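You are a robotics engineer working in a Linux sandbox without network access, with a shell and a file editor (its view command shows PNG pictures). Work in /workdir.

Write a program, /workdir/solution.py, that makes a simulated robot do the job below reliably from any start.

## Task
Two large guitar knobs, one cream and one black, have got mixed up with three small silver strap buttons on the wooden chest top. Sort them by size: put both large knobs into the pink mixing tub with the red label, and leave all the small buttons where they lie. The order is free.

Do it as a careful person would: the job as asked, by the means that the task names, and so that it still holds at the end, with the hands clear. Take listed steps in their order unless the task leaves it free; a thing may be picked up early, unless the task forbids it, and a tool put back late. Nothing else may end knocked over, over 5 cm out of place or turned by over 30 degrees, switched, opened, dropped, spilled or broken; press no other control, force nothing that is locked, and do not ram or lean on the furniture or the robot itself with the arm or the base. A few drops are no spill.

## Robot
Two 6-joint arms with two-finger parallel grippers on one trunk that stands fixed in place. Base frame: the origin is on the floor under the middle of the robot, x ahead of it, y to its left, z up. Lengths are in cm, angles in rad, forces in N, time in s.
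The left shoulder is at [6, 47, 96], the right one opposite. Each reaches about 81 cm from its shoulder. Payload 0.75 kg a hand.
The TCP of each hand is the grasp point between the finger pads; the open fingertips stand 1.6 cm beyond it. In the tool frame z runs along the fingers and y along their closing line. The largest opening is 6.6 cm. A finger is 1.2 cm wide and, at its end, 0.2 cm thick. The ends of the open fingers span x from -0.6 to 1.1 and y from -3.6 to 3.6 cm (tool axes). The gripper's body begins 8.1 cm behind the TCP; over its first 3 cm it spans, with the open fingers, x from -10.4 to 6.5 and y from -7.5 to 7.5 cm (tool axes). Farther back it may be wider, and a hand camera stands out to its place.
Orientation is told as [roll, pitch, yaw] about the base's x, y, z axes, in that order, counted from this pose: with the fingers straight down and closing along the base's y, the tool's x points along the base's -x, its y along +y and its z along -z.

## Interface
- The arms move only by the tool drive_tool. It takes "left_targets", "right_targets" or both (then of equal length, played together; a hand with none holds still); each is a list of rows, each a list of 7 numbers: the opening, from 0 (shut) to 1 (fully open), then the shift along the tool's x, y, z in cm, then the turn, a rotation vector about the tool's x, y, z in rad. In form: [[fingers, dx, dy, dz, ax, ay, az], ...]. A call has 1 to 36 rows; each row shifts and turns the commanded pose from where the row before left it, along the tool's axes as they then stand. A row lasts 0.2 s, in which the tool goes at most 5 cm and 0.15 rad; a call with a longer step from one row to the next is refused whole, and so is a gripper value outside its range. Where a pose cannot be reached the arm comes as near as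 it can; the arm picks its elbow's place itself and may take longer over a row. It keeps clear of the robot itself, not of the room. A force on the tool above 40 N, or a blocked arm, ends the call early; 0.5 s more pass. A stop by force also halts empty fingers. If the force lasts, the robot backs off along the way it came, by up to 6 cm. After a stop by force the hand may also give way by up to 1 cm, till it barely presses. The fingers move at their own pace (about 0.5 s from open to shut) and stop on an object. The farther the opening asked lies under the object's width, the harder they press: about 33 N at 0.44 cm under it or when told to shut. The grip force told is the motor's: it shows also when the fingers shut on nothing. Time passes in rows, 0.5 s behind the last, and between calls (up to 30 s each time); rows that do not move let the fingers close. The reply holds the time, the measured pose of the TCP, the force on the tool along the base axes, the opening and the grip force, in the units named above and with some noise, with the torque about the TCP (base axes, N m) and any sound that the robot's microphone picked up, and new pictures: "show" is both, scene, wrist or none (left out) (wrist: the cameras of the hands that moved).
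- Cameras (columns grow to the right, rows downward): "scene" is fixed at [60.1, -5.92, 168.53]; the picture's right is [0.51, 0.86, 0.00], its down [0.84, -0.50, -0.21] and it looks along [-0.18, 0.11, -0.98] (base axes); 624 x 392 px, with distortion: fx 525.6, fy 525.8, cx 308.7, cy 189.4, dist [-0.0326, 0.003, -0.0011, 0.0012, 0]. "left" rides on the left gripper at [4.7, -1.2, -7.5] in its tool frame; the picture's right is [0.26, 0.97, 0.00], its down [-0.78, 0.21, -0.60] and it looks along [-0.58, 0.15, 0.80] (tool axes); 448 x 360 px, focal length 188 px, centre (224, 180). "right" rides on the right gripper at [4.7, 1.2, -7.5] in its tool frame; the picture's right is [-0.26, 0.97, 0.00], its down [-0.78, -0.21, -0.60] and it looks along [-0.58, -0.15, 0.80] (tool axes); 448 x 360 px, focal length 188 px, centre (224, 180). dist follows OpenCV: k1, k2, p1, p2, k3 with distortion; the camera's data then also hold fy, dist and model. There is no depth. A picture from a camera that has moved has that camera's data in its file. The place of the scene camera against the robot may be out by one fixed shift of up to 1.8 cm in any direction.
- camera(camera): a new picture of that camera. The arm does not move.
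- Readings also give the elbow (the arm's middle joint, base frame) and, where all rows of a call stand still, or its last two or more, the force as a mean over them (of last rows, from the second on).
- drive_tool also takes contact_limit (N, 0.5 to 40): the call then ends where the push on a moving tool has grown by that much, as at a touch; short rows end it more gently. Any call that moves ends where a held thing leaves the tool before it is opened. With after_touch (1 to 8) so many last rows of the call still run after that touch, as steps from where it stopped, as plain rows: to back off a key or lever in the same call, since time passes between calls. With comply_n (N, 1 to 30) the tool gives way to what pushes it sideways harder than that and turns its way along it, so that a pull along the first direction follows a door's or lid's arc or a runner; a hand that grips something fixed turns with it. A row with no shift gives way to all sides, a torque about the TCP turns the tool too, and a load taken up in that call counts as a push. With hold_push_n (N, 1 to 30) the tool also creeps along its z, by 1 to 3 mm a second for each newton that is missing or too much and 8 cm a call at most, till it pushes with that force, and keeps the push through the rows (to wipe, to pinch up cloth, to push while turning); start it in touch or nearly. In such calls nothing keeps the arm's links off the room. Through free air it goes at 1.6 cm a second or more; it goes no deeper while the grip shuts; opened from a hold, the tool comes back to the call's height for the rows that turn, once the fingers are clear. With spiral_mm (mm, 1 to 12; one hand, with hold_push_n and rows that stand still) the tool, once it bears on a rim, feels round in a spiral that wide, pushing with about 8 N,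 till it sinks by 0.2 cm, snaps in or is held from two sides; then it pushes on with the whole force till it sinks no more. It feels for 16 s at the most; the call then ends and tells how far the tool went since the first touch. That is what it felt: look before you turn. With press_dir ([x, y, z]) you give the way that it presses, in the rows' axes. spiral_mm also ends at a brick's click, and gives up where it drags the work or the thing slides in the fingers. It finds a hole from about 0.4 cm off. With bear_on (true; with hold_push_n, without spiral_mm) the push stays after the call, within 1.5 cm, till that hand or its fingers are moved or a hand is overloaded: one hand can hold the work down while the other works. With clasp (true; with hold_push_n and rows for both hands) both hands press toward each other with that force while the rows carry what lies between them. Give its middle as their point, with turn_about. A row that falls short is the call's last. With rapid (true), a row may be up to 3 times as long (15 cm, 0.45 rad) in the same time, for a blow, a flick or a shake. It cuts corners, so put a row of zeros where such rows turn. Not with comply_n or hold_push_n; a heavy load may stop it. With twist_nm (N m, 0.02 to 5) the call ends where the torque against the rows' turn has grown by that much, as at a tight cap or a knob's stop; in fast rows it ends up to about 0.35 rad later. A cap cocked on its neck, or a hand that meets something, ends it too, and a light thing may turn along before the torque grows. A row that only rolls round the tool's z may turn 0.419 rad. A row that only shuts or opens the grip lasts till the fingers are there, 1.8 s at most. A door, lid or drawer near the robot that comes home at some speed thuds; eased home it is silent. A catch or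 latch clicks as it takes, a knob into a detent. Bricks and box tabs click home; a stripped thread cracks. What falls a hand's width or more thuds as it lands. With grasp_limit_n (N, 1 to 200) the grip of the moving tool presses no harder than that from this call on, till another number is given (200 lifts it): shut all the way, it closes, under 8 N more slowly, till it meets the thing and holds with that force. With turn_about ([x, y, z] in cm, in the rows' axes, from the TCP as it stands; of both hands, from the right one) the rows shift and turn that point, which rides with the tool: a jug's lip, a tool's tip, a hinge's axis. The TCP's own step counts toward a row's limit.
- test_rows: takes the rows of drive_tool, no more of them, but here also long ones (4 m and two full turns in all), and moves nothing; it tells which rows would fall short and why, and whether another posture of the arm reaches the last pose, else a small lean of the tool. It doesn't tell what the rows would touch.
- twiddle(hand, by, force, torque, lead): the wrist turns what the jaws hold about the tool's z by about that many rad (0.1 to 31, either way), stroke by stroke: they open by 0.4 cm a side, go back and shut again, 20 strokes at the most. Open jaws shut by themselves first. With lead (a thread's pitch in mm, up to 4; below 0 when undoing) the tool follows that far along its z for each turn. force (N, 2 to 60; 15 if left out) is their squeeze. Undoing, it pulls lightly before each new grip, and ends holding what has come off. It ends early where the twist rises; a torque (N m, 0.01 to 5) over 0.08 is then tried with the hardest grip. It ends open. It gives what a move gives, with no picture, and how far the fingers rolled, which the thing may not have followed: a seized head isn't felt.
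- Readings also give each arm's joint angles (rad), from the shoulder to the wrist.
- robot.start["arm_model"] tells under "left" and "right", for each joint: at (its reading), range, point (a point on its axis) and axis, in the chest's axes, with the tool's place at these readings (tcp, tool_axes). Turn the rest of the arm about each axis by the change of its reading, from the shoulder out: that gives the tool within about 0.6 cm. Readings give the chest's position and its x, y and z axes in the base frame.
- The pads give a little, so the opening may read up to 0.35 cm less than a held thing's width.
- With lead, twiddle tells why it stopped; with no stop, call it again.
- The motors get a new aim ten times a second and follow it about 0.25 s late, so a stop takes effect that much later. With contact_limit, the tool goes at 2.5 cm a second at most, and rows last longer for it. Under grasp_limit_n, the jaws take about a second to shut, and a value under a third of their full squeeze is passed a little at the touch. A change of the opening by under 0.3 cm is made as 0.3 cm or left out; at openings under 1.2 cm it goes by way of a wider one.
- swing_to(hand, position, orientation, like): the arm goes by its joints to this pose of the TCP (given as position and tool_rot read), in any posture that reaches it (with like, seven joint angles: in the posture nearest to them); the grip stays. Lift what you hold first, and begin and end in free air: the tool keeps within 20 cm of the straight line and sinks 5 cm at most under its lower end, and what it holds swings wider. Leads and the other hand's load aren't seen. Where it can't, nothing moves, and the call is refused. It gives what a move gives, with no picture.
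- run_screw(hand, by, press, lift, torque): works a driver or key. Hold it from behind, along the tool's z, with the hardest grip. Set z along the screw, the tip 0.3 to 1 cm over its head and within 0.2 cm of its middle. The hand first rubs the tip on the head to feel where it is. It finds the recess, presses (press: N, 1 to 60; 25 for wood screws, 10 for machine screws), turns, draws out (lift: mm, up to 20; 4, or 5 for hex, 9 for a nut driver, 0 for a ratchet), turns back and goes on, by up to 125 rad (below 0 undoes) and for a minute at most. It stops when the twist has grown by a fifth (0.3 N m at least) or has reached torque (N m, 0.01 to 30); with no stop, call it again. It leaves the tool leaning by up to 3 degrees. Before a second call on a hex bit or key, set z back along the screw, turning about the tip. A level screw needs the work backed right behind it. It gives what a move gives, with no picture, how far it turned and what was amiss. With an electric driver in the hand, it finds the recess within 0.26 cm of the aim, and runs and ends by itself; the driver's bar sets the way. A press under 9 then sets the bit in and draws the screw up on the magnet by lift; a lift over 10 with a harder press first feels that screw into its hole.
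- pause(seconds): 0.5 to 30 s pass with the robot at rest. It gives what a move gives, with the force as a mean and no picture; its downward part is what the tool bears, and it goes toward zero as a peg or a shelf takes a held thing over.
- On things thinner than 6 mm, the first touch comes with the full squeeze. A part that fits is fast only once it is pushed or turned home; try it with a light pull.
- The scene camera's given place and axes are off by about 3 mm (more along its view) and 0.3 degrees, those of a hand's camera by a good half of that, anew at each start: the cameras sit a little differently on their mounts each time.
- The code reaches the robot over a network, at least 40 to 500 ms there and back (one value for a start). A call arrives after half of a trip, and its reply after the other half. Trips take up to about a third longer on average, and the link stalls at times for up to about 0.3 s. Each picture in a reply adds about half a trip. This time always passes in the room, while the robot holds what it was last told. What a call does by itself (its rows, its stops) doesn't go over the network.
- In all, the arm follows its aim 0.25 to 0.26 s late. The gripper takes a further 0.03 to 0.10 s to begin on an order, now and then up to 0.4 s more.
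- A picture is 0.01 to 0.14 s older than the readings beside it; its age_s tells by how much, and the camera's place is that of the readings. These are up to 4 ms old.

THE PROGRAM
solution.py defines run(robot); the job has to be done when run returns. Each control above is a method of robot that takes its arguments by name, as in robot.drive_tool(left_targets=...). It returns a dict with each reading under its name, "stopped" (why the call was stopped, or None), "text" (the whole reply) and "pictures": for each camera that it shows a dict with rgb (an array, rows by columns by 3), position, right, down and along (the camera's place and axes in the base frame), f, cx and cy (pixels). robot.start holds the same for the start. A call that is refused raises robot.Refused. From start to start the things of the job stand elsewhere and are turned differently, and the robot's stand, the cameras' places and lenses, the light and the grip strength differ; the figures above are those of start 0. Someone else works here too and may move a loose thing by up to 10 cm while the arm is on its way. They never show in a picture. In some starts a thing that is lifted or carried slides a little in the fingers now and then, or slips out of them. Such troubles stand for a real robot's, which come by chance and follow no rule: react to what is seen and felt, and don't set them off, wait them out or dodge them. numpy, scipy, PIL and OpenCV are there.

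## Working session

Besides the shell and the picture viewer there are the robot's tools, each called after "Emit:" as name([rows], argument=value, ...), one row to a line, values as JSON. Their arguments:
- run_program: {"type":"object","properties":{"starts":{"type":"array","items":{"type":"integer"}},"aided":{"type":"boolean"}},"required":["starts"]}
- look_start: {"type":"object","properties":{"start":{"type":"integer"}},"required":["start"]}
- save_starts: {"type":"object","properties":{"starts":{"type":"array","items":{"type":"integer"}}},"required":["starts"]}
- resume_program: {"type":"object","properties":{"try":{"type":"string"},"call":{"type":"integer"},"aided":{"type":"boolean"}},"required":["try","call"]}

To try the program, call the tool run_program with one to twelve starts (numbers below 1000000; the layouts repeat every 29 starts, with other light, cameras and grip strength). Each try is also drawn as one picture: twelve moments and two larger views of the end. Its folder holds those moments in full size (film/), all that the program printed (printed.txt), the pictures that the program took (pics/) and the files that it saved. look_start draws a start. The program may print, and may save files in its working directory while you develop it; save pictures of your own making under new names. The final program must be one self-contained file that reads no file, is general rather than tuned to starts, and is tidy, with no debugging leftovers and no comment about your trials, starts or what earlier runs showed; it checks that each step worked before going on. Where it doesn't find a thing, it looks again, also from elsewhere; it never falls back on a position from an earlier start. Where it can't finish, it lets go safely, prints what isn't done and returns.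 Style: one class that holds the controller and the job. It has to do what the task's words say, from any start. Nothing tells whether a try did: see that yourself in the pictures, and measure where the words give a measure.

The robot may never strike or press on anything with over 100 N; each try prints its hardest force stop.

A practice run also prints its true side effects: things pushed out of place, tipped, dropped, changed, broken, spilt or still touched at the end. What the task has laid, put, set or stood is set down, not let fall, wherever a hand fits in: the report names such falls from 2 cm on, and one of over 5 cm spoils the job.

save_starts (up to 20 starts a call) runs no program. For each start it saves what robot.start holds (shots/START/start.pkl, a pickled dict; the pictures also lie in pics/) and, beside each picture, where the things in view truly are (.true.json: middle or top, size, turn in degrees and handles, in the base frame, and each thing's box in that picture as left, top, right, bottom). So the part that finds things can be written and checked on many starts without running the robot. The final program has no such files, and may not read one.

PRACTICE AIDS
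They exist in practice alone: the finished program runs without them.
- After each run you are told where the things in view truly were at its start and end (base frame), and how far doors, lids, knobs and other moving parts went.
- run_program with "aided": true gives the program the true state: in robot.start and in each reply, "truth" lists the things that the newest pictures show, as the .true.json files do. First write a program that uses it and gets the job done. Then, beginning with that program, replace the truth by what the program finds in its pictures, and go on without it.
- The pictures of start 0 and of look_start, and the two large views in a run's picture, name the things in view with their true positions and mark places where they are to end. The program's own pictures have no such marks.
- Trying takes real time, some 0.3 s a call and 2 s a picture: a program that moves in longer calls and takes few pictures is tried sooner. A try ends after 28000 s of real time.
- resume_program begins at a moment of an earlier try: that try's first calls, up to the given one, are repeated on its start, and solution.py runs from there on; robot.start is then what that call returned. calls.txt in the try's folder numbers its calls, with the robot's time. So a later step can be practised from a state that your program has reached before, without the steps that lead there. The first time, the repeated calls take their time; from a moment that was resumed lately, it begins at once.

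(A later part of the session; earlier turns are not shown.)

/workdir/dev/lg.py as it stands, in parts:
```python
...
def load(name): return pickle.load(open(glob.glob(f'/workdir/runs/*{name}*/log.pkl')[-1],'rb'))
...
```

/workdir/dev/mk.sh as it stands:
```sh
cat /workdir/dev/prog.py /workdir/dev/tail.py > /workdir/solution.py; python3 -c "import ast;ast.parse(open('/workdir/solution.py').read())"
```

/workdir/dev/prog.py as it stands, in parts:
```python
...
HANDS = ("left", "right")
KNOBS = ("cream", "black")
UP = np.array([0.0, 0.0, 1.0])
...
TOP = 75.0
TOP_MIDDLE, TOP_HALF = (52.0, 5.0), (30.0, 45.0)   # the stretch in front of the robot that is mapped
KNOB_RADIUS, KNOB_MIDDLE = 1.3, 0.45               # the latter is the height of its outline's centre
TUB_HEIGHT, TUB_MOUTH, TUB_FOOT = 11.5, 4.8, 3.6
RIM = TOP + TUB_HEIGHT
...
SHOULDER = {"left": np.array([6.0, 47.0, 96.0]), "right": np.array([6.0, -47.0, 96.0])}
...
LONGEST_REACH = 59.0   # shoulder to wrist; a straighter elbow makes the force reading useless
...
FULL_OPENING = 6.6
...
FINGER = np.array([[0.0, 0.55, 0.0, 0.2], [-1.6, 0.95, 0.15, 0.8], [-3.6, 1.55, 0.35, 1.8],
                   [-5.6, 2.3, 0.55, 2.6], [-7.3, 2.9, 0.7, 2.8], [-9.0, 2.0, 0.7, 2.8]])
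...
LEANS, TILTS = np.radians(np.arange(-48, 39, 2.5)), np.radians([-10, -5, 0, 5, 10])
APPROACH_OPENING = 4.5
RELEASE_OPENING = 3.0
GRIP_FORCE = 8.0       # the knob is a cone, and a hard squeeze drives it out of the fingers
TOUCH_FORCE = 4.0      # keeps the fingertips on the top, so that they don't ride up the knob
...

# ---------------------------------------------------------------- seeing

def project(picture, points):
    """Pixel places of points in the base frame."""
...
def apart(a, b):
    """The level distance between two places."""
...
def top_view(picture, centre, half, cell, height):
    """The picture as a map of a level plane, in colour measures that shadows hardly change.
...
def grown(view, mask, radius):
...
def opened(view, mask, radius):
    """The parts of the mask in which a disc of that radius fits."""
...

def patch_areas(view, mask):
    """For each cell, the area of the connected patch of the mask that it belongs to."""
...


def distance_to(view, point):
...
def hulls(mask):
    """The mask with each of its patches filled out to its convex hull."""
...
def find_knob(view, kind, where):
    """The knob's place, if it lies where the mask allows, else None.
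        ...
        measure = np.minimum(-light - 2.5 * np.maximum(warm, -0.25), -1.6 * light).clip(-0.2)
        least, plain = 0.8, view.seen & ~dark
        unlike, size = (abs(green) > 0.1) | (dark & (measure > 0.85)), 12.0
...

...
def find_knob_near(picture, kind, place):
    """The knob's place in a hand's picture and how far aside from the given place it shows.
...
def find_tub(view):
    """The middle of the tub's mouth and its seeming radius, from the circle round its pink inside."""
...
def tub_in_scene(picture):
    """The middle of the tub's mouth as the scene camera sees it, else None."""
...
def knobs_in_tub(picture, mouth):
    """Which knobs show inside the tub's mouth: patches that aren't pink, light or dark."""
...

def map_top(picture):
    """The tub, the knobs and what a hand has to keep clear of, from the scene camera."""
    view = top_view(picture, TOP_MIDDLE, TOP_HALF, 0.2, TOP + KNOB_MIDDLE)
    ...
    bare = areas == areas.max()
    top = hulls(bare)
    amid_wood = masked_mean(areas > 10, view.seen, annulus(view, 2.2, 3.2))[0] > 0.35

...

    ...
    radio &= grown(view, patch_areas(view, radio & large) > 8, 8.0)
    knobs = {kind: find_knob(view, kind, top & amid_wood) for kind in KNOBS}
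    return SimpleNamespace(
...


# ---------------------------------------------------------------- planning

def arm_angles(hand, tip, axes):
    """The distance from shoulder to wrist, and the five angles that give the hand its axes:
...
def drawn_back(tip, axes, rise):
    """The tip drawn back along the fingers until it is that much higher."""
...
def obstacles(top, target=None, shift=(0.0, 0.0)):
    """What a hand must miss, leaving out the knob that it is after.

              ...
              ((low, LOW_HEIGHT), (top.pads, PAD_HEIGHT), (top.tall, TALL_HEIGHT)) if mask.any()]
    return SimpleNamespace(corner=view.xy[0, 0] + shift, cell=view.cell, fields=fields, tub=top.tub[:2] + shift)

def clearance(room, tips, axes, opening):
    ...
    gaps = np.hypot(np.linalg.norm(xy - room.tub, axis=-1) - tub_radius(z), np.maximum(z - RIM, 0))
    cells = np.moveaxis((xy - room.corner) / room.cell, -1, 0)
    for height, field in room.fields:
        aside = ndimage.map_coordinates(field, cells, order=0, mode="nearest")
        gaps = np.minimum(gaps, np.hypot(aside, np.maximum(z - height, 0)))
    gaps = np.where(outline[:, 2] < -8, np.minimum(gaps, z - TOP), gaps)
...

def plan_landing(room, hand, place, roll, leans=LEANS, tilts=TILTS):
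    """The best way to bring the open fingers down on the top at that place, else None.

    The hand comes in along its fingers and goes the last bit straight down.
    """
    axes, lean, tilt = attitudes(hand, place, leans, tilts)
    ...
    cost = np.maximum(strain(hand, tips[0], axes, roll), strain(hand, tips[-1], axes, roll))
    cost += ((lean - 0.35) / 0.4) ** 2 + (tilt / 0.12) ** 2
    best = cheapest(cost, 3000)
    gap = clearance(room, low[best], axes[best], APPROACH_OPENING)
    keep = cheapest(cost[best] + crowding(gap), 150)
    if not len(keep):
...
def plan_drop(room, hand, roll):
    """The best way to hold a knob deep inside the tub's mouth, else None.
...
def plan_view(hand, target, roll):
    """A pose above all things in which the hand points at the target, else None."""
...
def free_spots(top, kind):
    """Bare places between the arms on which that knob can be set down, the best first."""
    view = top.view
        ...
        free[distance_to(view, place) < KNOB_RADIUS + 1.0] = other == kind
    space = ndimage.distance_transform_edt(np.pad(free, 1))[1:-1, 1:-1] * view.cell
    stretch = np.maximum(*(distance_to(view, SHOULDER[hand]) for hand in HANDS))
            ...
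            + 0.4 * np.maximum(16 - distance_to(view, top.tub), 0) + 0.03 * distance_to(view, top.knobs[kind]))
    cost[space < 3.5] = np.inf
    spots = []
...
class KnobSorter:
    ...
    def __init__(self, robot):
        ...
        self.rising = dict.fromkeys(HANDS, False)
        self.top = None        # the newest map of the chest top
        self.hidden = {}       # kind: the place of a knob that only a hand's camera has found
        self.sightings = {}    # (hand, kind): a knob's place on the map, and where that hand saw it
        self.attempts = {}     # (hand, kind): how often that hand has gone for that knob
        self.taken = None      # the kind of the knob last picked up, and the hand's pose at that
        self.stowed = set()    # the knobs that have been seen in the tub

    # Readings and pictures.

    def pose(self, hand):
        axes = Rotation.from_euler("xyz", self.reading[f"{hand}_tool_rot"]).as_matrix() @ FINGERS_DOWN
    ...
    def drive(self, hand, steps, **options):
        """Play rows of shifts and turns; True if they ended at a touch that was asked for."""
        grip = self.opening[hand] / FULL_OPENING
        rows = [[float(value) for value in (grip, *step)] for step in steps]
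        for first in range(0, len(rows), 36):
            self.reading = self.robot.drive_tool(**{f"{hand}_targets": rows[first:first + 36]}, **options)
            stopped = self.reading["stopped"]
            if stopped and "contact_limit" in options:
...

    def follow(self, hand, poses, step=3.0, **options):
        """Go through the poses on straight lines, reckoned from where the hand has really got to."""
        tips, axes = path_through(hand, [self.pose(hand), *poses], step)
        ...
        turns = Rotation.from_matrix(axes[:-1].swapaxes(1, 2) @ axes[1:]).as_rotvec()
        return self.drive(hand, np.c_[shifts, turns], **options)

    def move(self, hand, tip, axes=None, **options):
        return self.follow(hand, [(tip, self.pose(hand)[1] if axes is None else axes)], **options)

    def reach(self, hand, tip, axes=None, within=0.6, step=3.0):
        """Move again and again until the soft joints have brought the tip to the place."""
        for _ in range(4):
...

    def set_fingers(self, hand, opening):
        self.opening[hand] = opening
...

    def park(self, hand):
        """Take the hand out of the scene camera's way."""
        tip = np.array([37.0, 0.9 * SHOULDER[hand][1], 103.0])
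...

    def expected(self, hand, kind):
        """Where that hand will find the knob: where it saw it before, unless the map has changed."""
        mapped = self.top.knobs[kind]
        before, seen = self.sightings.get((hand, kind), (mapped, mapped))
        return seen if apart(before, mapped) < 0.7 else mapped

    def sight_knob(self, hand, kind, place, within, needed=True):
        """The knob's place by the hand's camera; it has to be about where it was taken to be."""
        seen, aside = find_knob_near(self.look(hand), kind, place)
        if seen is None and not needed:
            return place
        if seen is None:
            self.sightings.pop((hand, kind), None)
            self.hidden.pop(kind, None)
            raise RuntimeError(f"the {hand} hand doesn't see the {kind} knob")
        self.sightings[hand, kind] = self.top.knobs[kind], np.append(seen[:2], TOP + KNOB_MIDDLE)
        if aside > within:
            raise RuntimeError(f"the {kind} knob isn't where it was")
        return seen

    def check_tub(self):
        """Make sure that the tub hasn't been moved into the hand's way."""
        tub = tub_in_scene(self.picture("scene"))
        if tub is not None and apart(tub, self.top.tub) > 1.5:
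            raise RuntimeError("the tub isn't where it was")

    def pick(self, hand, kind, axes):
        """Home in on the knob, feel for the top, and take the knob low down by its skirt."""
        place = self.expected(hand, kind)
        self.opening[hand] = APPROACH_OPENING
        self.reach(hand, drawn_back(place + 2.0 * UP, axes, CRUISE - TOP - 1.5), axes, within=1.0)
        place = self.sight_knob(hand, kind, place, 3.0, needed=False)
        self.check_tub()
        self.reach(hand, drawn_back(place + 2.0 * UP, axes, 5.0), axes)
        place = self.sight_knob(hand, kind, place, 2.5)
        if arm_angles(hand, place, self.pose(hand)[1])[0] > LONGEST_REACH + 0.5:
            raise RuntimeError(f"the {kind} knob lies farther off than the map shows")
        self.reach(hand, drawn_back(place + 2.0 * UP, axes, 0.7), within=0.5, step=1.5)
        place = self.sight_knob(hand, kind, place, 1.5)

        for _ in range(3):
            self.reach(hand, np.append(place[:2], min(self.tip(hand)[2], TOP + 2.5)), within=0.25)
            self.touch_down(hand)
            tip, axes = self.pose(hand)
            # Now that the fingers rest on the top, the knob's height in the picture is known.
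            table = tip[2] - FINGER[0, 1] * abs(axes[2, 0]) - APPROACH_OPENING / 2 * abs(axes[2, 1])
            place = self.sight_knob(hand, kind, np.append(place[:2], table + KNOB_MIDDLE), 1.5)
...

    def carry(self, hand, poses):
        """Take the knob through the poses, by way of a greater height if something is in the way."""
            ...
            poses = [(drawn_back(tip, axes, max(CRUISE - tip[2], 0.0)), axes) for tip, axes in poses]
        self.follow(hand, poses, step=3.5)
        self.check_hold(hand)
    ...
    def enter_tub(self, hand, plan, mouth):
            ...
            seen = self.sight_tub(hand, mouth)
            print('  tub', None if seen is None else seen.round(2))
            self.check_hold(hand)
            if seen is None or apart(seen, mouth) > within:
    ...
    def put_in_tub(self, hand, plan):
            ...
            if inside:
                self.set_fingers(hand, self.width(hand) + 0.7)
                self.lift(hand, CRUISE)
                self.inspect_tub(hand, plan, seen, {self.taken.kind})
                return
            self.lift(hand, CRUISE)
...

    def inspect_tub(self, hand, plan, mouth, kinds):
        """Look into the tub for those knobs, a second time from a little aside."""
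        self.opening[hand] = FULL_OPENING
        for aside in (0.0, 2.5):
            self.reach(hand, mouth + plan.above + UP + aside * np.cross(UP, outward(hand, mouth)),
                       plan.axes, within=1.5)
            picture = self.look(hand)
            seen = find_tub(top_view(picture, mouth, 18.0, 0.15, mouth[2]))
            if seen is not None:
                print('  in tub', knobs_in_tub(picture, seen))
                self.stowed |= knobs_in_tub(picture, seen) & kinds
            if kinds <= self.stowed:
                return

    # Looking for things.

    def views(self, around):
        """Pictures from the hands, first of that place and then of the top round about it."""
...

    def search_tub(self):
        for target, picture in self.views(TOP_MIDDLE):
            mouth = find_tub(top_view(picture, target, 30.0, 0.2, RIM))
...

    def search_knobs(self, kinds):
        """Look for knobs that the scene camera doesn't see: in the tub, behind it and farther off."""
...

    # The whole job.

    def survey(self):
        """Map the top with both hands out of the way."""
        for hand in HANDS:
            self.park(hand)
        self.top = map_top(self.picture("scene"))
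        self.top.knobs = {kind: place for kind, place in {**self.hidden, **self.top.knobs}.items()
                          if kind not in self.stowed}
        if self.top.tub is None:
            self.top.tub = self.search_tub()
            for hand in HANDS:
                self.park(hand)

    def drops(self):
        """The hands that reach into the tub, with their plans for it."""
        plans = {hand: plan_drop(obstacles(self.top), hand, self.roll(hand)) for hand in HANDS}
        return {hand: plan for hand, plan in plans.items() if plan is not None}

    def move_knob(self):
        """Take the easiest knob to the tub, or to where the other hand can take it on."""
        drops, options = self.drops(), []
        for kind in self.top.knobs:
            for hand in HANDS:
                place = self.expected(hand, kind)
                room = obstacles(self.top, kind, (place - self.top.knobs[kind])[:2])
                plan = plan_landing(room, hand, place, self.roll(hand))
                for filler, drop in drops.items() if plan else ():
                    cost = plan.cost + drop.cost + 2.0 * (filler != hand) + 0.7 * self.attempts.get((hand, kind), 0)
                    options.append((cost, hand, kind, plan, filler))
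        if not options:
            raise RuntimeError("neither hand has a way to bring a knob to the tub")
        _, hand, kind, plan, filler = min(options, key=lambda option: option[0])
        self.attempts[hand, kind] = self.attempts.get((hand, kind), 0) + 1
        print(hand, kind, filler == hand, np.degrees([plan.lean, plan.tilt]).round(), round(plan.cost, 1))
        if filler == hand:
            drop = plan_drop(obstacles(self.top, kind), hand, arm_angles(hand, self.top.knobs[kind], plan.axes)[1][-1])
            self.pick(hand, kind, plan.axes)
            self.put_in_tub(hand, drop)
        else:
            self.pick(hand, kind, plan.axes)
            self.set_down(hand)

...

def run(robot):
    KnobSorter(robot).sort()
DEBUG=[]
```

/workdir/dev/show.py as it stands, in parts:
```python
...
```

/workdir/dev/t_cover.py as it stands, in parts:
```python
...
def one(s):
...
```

View /workdir/dev/a.png

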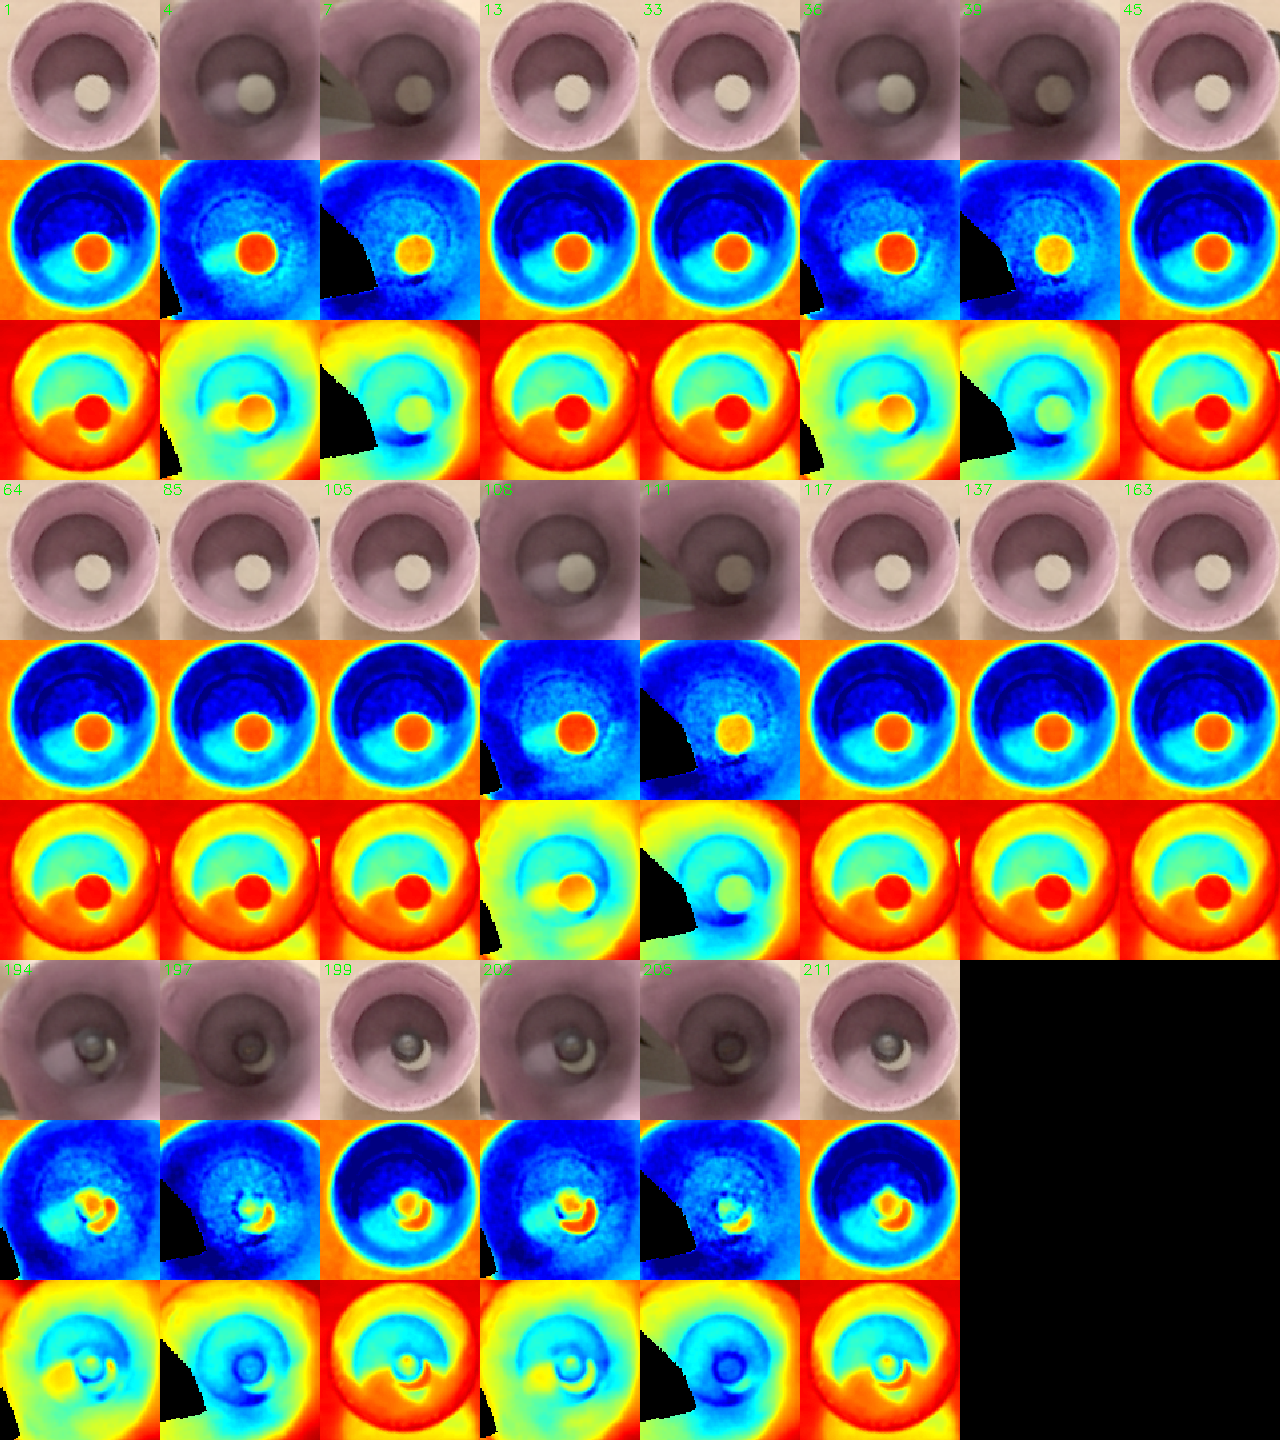

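```bash
cd /workdir; cp dev/prog.py dev/prog_v1.py; python3 - <<'EOF'
s=open('dev/prog.py').read()
def rep(a,b,n=1):
    global s
    assert s.count(a)==n,(a,s.count(a))
    s=s.replace(a,b)
def between(a,b,new):
    global s
    i=s.index(a); j=s.index(b,i); s=s[:i]+new+s[j:]

between('GRIP_FORCE = 8.0','\n\n# ---------------------------------------------------------------- seeing','''CLOSING_FORCE = 10.0   # enough to drag the fingertips over the top
GRIP_FORCE = 5.0       # the knob tapers, and a hard squeeze drives it out of the fingers
TOUCH_FORCE = 3.5      # keeps the fingertips on the top, so that they don't ride up the knob
SKIRT_WIDTH = 2.1      # a narrower grip has missed the knob's skirt
CRUISE = RIM + 3.5
ROUNDS = 24
''')
rep("least, plain = 0.8, view.seen & ~dark","least, plain = 0.9, view.seen & ~dark")

rep('''def patch_areas(view, mask):''','''def mapped(view, values, xy):
    """The view's values at those places."""
    cells = np.moveaxis((xy - view.xy[0, 0]) / view.cell, -1, 0)
    return ndimage.map_coordinates(values, cells, order=0, mode="nearest")


def away_from(view, places):
    """The mask of the cells that lie more than a knob's width from all the places."""
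    mask = np.ones_like(view.seen)
    for place in places:
        mask &= distance_to(view, place) > 2 * KNOB_RADIUS
    return mask


def patch_areas(view, mask):''')
rep('''def map_top(picture):
    """The tub, the knobs and what a hand has to keep clear of, from the scene camera."""''','''def map_top(picture, ruled_out):
    """The tub, the knobs and what a hand has to keep clear of, from the scene camera.

    ruled_out: for each kind of knob, the places at which it needn't be sought.
    """''')
rep('''    top = hulls(bare)
    amid''','''    top = whole = hulls(bare)
    amid''')
between('    knobs = {kind: find_knob(view, kind, top & amid_wood)','\n\n# ---------------------------------------------------------------- planning','''    tall = grown(view, opened(view, radio, 1.0), 1.5)
    knobs = {kind: find_knob(view, kind, top & amid_wood & away_from(view, ruled_out[kind])) for kind in KNOBS}
    return SimpleNamespace(
        view=view, tub=tub, knobs={kind: place for kind, place in knobs.items() if place is not None},
        whole=whole, bare=bare, pads=large & ~cloth, tall=tall,
        low=opened(view, top & ~bare & (foreign | grown(view, sharp, 0.2)), 0.6))
''')
rep('''    return SimpleNamespace(corner=view.xy[0, 0] + shift, cell=view.cell, fields=fields, tub=top.tub[:2] + shift)''',
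'''    return SimpleNamespace(view=view, shift=shift, fields=fields, tub=top.tub[:2] + shift)''')
rep('''    cells = np.moveaxis((xy - room.corner) / room.cell, -1, 0)
    for height, field in room.fields:
        aside = ndimage.map_coordinates(field, cells, order=0, mode="nearest")
        gaps = np.minimum(gaps, np.hypot(aside, np.maximum(z - height, 0)))''','''    for height, field in room.fields:
        gaps = np.minimum(gaps, np.hypot(mapped(room.view, field, xy - room.shift), np.maximum(z - height, 0)))''')
rep('''def plan_landing(room, hand, place, roll, leans=LEANS, tilts=TILTS):
    """The best way to bring the open fingers down on the top at that place, else None.

    The hand comes in along its fingers and goes the last bit straight down.
    """''','''def plan_landing(room, hand, place, roll, leans=LEANS, tilts=TILTS, tried=()):
    """The best way to bring the open fingers down on the top at that place, else None.

    The hand comes in along its fingers and goes the last bit straight down. Axes like
    those already tried are avoided, so that a new try sees and grips the knob otherwise.
    """''')
rep('''    cost += ((lean - 0.35) / 0.4) ** 2 + (tilt / 0.12) ** 2
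''','''    cost += ((lean - 0.35) / 0.4) ** 2 + (tilt / 0.12) ** 2
    for earlier in tried:
        cost += 0.6 * np.exp(-((axes - earlier) ** 2).sum((1, 2)) / 0.2)
''')
rep('''    """Bare places between the arms on which that knob can be set down, the best first."""''','''    """Bare places between the arms and far from the edge to set that knob on, the best first."""''')
between('    space = ndimage.distance_transform_edt(np.pad(free, 1))','    cost[space < 3.5]','''    space, inland = (ndimage.distance_transform_edt(np.pad(mask, 1))[1:-1, 1:-1] * view.cell
                     for mask in (free, top.whole))
    stretch = np.maximum(*(distance_to(view, SHOULDER[hand]) for hand in HANDS))
    cost = (0.08 * np.maximum(stretch - 62, 0) ** 2 + np.maximum(7 - space, 0) ** 2 / 4
            + 0.25 * np.maximum(14 - inland, 0) + 0.4 * np.maximum(15 - distance_to(view, top.tub), 0)
            + 0.05 * distance_to(view, top.knobs[kind]))
''')

between("        self.top = None        # the newest","\n    # Readings and pictures.",'''        self.top = None        # the newest map of the chest top
        self.hidden = {}       # kind: the place of a knob that only a hand's camera has found
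        self.sightings = {}    # (hand, kind): a knob's place on the map, and where that hand saw it
        self.tried = {(hand, kind): [] for hand in HANDS for kind in KNOBS}   # the axes of each try
        self.doubted = {kind: [] for kind in KNOBS}     # places at which a hand didn't see the knob
        self.ruled_out = {kind: [] for kind in KNOBS}   # places that aren't worth another try
        self.taken = None      # the kind of the knob last picked up, and the hand's pose at that
        self.released = set()  # the knobs that have been let go of inside the tub
        self.stowed = set()    # the knobs that are known to be in the tub
''')
rep('''        grip = self.opening[hand] / FULL_OPENING
''','''        grip = self.opening[hand] / FULL_OPENING
        options.setdefault("grasp_limit_n", GRIP_FORCE)
''')
rep('''        """Play rows of shifts and turns; True if they ended at a touch that was asked for."""''','''        """Play rows of shifts and turns with the hand's present opening."""''')
between('            stopped = self.reading["stopped"]','\n    def follow','''            if self.reading["stopped"]:
                raise RuntimeError(self.reading["stopped"])
''')
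rep("def follow(self, hand, poses, step=3.0, **options):","def follow(self, hand, poses, step=3.0):")
rep("        return self.drive(hand, np.c_[shifts, turns], **options)","        self.drive(hand, np.c_[shifts, turns])")
between("    def move(self","\n    def reach",'''    def move(self, hand, tip, axes=None, step=3.0):
        self.follow(hand, [(tip, self.pose(hand)[1] if axes is None else axes)], step)
''')
between("    def set_fingers(self","\n    def park",'''    def open_fingers(self, hand, opening):
        self.opening[hand] = opening
        self.drive(hand, np.zeros((2, 6)))
        if self.width(hand) < opening - 0.5:
            raise RuntimeError(f"the {hand} hand doesn't open")

    def leave_top(self, hand):
        """Ease the push on the top, open the fingers and draw them back."""
        self.move(hand, self.tip(hand) + 0.8 * UP)
        self.open_fingers(hand, APPROACH_OPENING)
        self.lift(hand, self.tip(hand)[2] + 2.4, step=1.5)
''')
between("    def expected(self","    def carry(self",'''    def expected(self, hand, kind):
        """Where that hand will find the knob: where it saw it before, unless the map has changed."""
        on_map = self.top.knobs[kind]
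        before, seen = self.sightings.get((hand, kind), (on_map, on_map))
        return seen if apart(before, on_map) < 0.7 else on_map

    def sight_knob(self, hand, kind, place, within, needed=True):
        """The knob's place by the hand's camera; it has to be about where it was taken to be."""
        seen, aside = find_knob_near(self.look(hand), kind, place)
        if seen is None and not needed:
            return place
        on_map = self.top.knobs[kind]
        if seen is None:
            self.sightings.pop((hand, kind), None)
            self.hidden.pop(kind, None)
            self.doubted[kind].append(on_map)
            if sum(apart(on_map, other) < 1.0 for other in self.doubted[kind]) >= 3:
                self.ruled_out[kind].append(on_map)
            raise RuntimeError(f"the {hand} hand doesn't see the {kind} knob")
        self.sightings[hand, kind] = on_map, np.append(seen[:2], TOP + KNOB_MIDDLE)
        if aside > within:
            raise RuntimeError(f"the {kind} knob isn't where it was")
        return seen

    def check_tub(self):
        """Make sure that the tub hasn't been moved into the hand's way."""
        tub = tub_in_scene(self.picture("scene"))
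        if tub is not None and apart(tub, self.top.tub) > 1.5:
            raise RuntimeError("the tub isn't where it was")

    def approach(self, hand, kind, axes):
        """Come down to just above the knob in stages, with a new look at each; gives its place."""
        place = self.expected(hand, kind)
        self.opening[hand] = APPROACH_OPENING
        self.reach(hand, drawn_back(place + 2.0 * UP, axes, CRUISE - TOP - 1.5), axes, within=1.0)
        place = self.sight_knob(hand, kind, place, 3.0, needed=False)
        self.check_tub()
        self.reach(hand, drawn_back(place + 2.0 * UP, axes, 5.0), axes)
        place = self.sight_knob(hand, kind, place, 2.5)
        self.check_tub()
        if arm_angles(hand, place, self.pose(hand)[1])[0] > LONGEST_REACH + 0.5:
            raise RuntimeError(f"the {kind} knob lies farther off than the map shows")
        self.reach(hand, drawn_back(place + 2.0 * UP, axes, 0.7), within=0.5, step=1.5)
        return self.sight_knob(hand, kind, place, 1.5)

    def pick(self, hand, kind, axes):
        """Set the fingertips on the top on both sides of the knob, and take it by its skirt."""
        aim = place = self.approach(hand, kind, axes)
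        for tries_left in (3, 2, 1, 0):
            self.reach(hand, np.append(aim[:2], min(self.tip(hand)[2], TOP + 2.5)), within=0.25)
            start = self.tip(hand)
            self.touch_down(hand)
            tip, axes = self.pose(hand)
            # Now that the fingers rest on the top, the knob's height in the picture is known.
            table = tip[2] - FINGER[0, 1] * abs(axes[2, 0]) - APPROACH_OPENING / 2 * abs(axes[2, 1])
            place = self.sight_knob(hand, kind, np.append(place[:2], table + KNOB_MIDDLE), 2.0)
            # The knob belongs between the middle of the fingertips and their lowest corners.
            miss = (place - tip + 0.45 * axes[2, 0] * axes[:, 0]) * [1, 1, 0]
            along, across = abs(miss @ axes[:, :2])
            print(f'  z{tip[2]-TOP:.1f} {(miss @ axes[:, :2]).round(2)}', end='')
            if along < (0.22 if tries_left > 1 else 0.4) and across < 0.7:
                self.taken = SimpleNamespace(kind=kind, tip=tip, axes=axes)
                self.opening[hand] = 0.0
                self.bear_down(hand, 8, grasp_limit_n=CLOSING_FORCE)
                print(f' w{self.width(hand)}')
                if self.holds(hand) and (self.width(hand) > SKIRT_WIDTH or tries_left < 2):
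                    self.hidden.pop(kind, None)
                    self.lift(hand, TOP + 3.5, step=1.5)
                    return self.check_hold(hand)
            self.leave_top(hand)
            if np.linalg.norm(self.sight_knob(hand, kind, place, 3.0) - place) > 0.6:
                aim = place = self.sightings[hand, kind][1]
            else:
                aim = start + miss
        raise RuntimeError(f"the {hand} hand doesn't get its fingers round the {kind} knob")

''')
rep("self.follow(hand, poses, step=3.5)","self.follow(hand, poses, step=2.5)")
rep('''        self.touch_down(hand)
        self.set_fingers(hand, APPROACH_OPENING)
        self.lift(hand, TOP + 4.0, step=1.5)
''','''        self.touch_down(hand)
        self.leave_top(hand)
''')
rep("            print('  tub', None if seen is None else seen.round(2))\n","")
rep('''                self.set_fingers(hand, self.width(hand) + 0.7)
''','''                self.open_fingers(hand, max(self.width(hand) + 0.7, RELEASE_OPENING))
                self.released.add(self.taken.kind)
''')
rep('''                self.inspect_tub(hand, plan, seen, {self.taken.kind})
''','''                self.stowed |= self.inspect_tub(hand, plan, seen, {self.taken.kind})
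''')
between("    def inspect_tub(self","\n    # Looking for things.",'''    def inspect_tub(self, hand, plan, mouth, kinds):
        """Which of those knobs show in the tub; a second look is from higher up, with less shade."""
        self.opening[hand] = FULL_OPENING
        inside = set()
        for height in (1.0, 7.0):
            self.reach(hand, mouth + plan.above + height * UP, plan.axes, within=1.5)
            picture = self.look(hand)
            seen = find_tub(top_view(picture, mouth, 18.0, 0.15, mouth[2]))
            if seen is not None:
                inside |= knobs_in_tub(picture, seen) & kinds
            if inside == kinds:
                break
        return inside
''')
between("    def views(self","\n    def search_tub",'''    def views(self, around, offsets):
        """Pictures from each hand of the places that lie so far from the given one."""
        for hand in HANDS:
            self.opening[hand] = FULL_OPENING
            for offset in offsets:
                target = np.append(np.add(around[:2], offset), TOP)
                pose = plan_view(hand, target, self.roll(hand))
                if pose is not None:
                    self.reach(hand, *pose, within=2.0, step=4.0)
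                    yield target, self.look(hand)
            self.park(hand)
''')
rep("self.views(TOP_MIDDLE):","self.views(TOP_MIDDLE, NEAR_VIEWS + WIDE_VIEWS):")
rep("ROUNDS = 24\n","NEAR_VIEWS, WIDE_VIEWS = [(0, 0), (2, 9)], [(0, -14), (-15, 0), (0, 22), (-8, 36), (-12, -25)]\nROUNDS = 24\n")
between("    def search_knobs(self","\n    # The whole job.",'''    def search_top(self, kinds, offsets):
        """Look over the top with the hands; True if one of those knobs turns up there."""
        top = self.top
        for target, picture in self.views(top.tub, offsets):
            # The tub tells how the hand's picture lies against the map.
            tub = find_tub(top_view(picture, top.tub, 12.0, 0.15, RIM))
            shift = np.zeros(3) if tub is None else (top.tub - tub) * [1, 1, 0]
            view = top_view(dict(picture, position=picture["position"] + shift),
                            target, 20.0, 0.15, TOP + KNOB_MIDDLE)
            where = mapped(top.view, top.whole & ~top.tall, view.xy) & (distance_to(view, top.tub) > TUB_FOOT)
            for kind in sorted(kinds):
                place = find_knob(view, kind, where & away_from(view, self.ruled_out[kind]))
                if place is not None:
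                    stretch = max((TUB_FOOT + KNOB_RADIUS) / apart(place, top.tub) - 1, 0.0)
                    self.hidden[kind] = place + stretch * (place - top.tub) * [1, 1, 0]
                    print('  found', self.hidden)
                    return True
        return False

    def search_knobs(self, kinds):
        """Look for knobs that the map doesn't show: behind the tub, inside it and farther off."""
        if self.search_top(kinds, NEAR_VIEWS):
            return
        inside = self.released | knobs_in_tub(self.picture("scene"), self.top.tub)
        drops = self.drops()
        if drops and kinds - inside:
            hand = min(drops, key=lambda hand: drops[hand].cost)
            inside |= self.inspect_tub(hand, drops[hand], self.top.tub, kinds - inside)
            self.park(hand)
        self.stowed |= inside & kinds
        if kinds - inside and not self.search_top(kinds - inside, WIDE_VIEWS):
            raise RuntimeError(f"no camera sees the {' or the '.join(sorted(kinds - inside))} knob")
''')
between("    def survey(self","\n\ndef run(robot)",'''    def survey(self):
        """Map the top with both hands out of the way."""
        for hand in HANDS:
            self.park(hand)
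        picture = self.picture("scene")
        self.top = map_top(picture, self.ruled_out)
        if self.top.tub is None:
            self.top.tub = self.search_tub()
            for hand in HANDS:
                self.park(hand)
        else:
            self.stowed |= self.released & knobs_in_tub(picture, self.top.tub)
        self.top.knobs = {kind: place for kind, place in {**self.hidden, **self.top.knobs}.items()
                          if kind not in self.stowed}

    def drops(self):
        """The hands that reach into the tub, with their plans for it."""
        plans = {hand: plan_drop(obstacles(self.top), hand, self.roll(hand)) for hand in HANDS}
        return {hand: plan for hand, plan in plans.items() if plan is not None}

    def move_knob(self):
        """Take the easiest knob to the tub, or to where the other hand can take it on."""
        drops, options = self.drops(), []
        if not drops:
            raise RuntimeError("neither hand reaches into the tub")
        for kind, on_map in self.top.knobs.items():
            for hand in HANDS:
                place, tried = self.expected(hand, kind), self.tried[hand, kind]
                room = obstacles(self.top, kind, (place - on_map)[:2])
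                plan = plan_landing(room, hand, place, self.roll(hand), tried=tried)
                for filler, drop in drops.items() if plan else ():
                    cost = plan.cost + drop.cost + 2.5 * (filler != hand) + 0.3 * len(tried)
                    options.append((cost, hand, kind, plan, filler))
        if not options:
            for kind, on_map in self.top.knobs.items():
                self.ruled_out[kind].append(on_map)
            self.hidden.clear()
            raise RuntimeError(f"neither hand reaches the {' or the '.join(self.top.knobs)} knob")
        _, hand, kind, plan, filler = min(options, key=lambda option: option[0])
        self.tried[hand, kind].append(plan.axes)
        print(hand[0], kind, filler == hand, np.degrees([plan.lean, plan.tilt]).round(), round(plan.cost, 1), end='')
        self.pick(hand, kind, plan.axes)
        self.released.discard(kind)
        if filler == hand:
            self.put_in_tub(hand, plan_drop(obstacles(self.top, kind), hand, self.roll(hand)) or drops[hand])
        else:
            self.set_down(hand)

    def let_go(self):
        """Set down whatever is still held, and stop squeezing with fingers that hold nothing."""
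        for hand in HANDS:
            if self.holds(hand):
                self.set_down(hand)
            elif self.opening[hand] == 0:
                self.opening[hand] = min(max(self.width(hand), RELEASE_OPENING), FULL_OPENING)

    def attempt(self, step):
        """Run a step; if it goes wrong, say why. Gives whether it went well."""
        try:
            step()
        except (RuntimeError, self.robot.Refused) as trouble:
            print(f"Setback: {trouble}")
            return False
        return True

    def next_step(self):
        self.let_go()
        self.survey()
        if self.top.knobs:
            self.move_knob()
        elif len(self.stowed) < len(KNOBS):
            self.search_knobs(set(KNOBS) - self.stowed)

    def withdraw(self):
        self.let_go()
        for hand in HANDS:
            self.park(hand)

    def sort(self):
        for _ in range(ROUNDS):
            self.attempt(self.next_step)
            if len(self.stowed) == len(KNOBS):
                break
        for _ in range(3):
            if self.attempt(self.withdraw):
                break
        for kind in KNOBS:
            print(f"The {kind} knob is in the tub." if kind in self.stowed else
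                  f"Not done: the {kind} knob isn't known to be in the tub.")
''')
open('dev/prog.py','w').write(s)
EOF
sh dev/mk.sh; python3 -m pyflakes dev/prog.py 2>&1 | head; grep -n "set_fingers\|contact_limit" dev/prog.py; sed -i 's/map_top(\([^()]*\(([^()]*)[^()]*\)*\))/map_top(\1,dict(cream=[],black=[]))/' dev/t_scene.py; grep -n map_top dev/t_scene.py dev/t_cover.py
python3 - <<'EOF'
import sys;sys.path.insert(0,'/workdir/dev')
from lg import *
for s in range(0,29,2):
    top=map_top(pickle.load(open(f'/workdir/shots/{s}/start.pkl','rb'))['pictures']['scene'],dict(cream=[],black=[]))
    k=top.knobs.pop('cream'); sp=free_spots(top,'black')
    print(s,top.knobs['black'][:2].round(),'->',[x[:2].round().tolist() for x in sp[:2]], round(apart(sp[0],SHOULDER['right'])), 'edge',top.view.xy[top.whole][:,0].min().round())
EOF
```

```text
python3.13: No module named pyflakes
dev/t_scene.py:11:    t0=time.time(); m=map_top(pic,dict(cream=[],black=[])); dt=time.time()-t0
dev/t_cover.py:6:    top=map_top(pickle.load(open(f'/workdir/shots/{s}/start.pkl','rb'))['pictures']['scene'])
0 [56. 17.] -> [[44.0, 7.0], [40.0, 8.0]] 66 edge 31.0
2 [55.  8.] -> [[43.0, 3.0], [40.0, 6.0]] 62 edge 26.0
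4 [51. 14.] -> [[40.0, 6.0], [45.0, 3.0]] 63 edge 32.0
6 [54.  8.] -> [[44.0, 0.0], [40.0, -0.0]] 61 edge 26.0
8 [47. 11.] -> [[41.0, 5.0], [45.0, 6.0]] 63 edge 27.0
10 [49.  8.] -> [[43.0, 3.0], [46.0, 4.0]] 62 edge 26.0
12 [55. 16.] -> [[48.0, 1.0], [47.0, -2.0]] 64 edge 31.0
14 [47. 16.] -> [[41.0, -1.0], [38.0, 7.0]] 58 edge 26.0
16 [44. 20.] -> [[43.0, 3.0], [39.0, 3.0]] 62 edge 25.0
18 [62. 17.] -> [[42.0, 6.0], [39.0, 3.0]] 64 edge 31.0
20 [45. 13.] -> [[42.0, 4.0], [41.0, 1.0]] 62 edge 27.0
22 [45.  9.] -> [[44.0, 2.0], [47.0, 0.0]] 62 edge 26.0
24 [45. 15.] -> [[36.0, 9.0], [36.0, -1.0]] 63 edge 26.0
26 [54. 20.] -> [[38.0, 8.0], [39.0, -5.0]] 64 edge 26.0
28 [53. 12.] -> [[43.0, 5.0], [41.0, 8.0]] 64 edge 27.0
```

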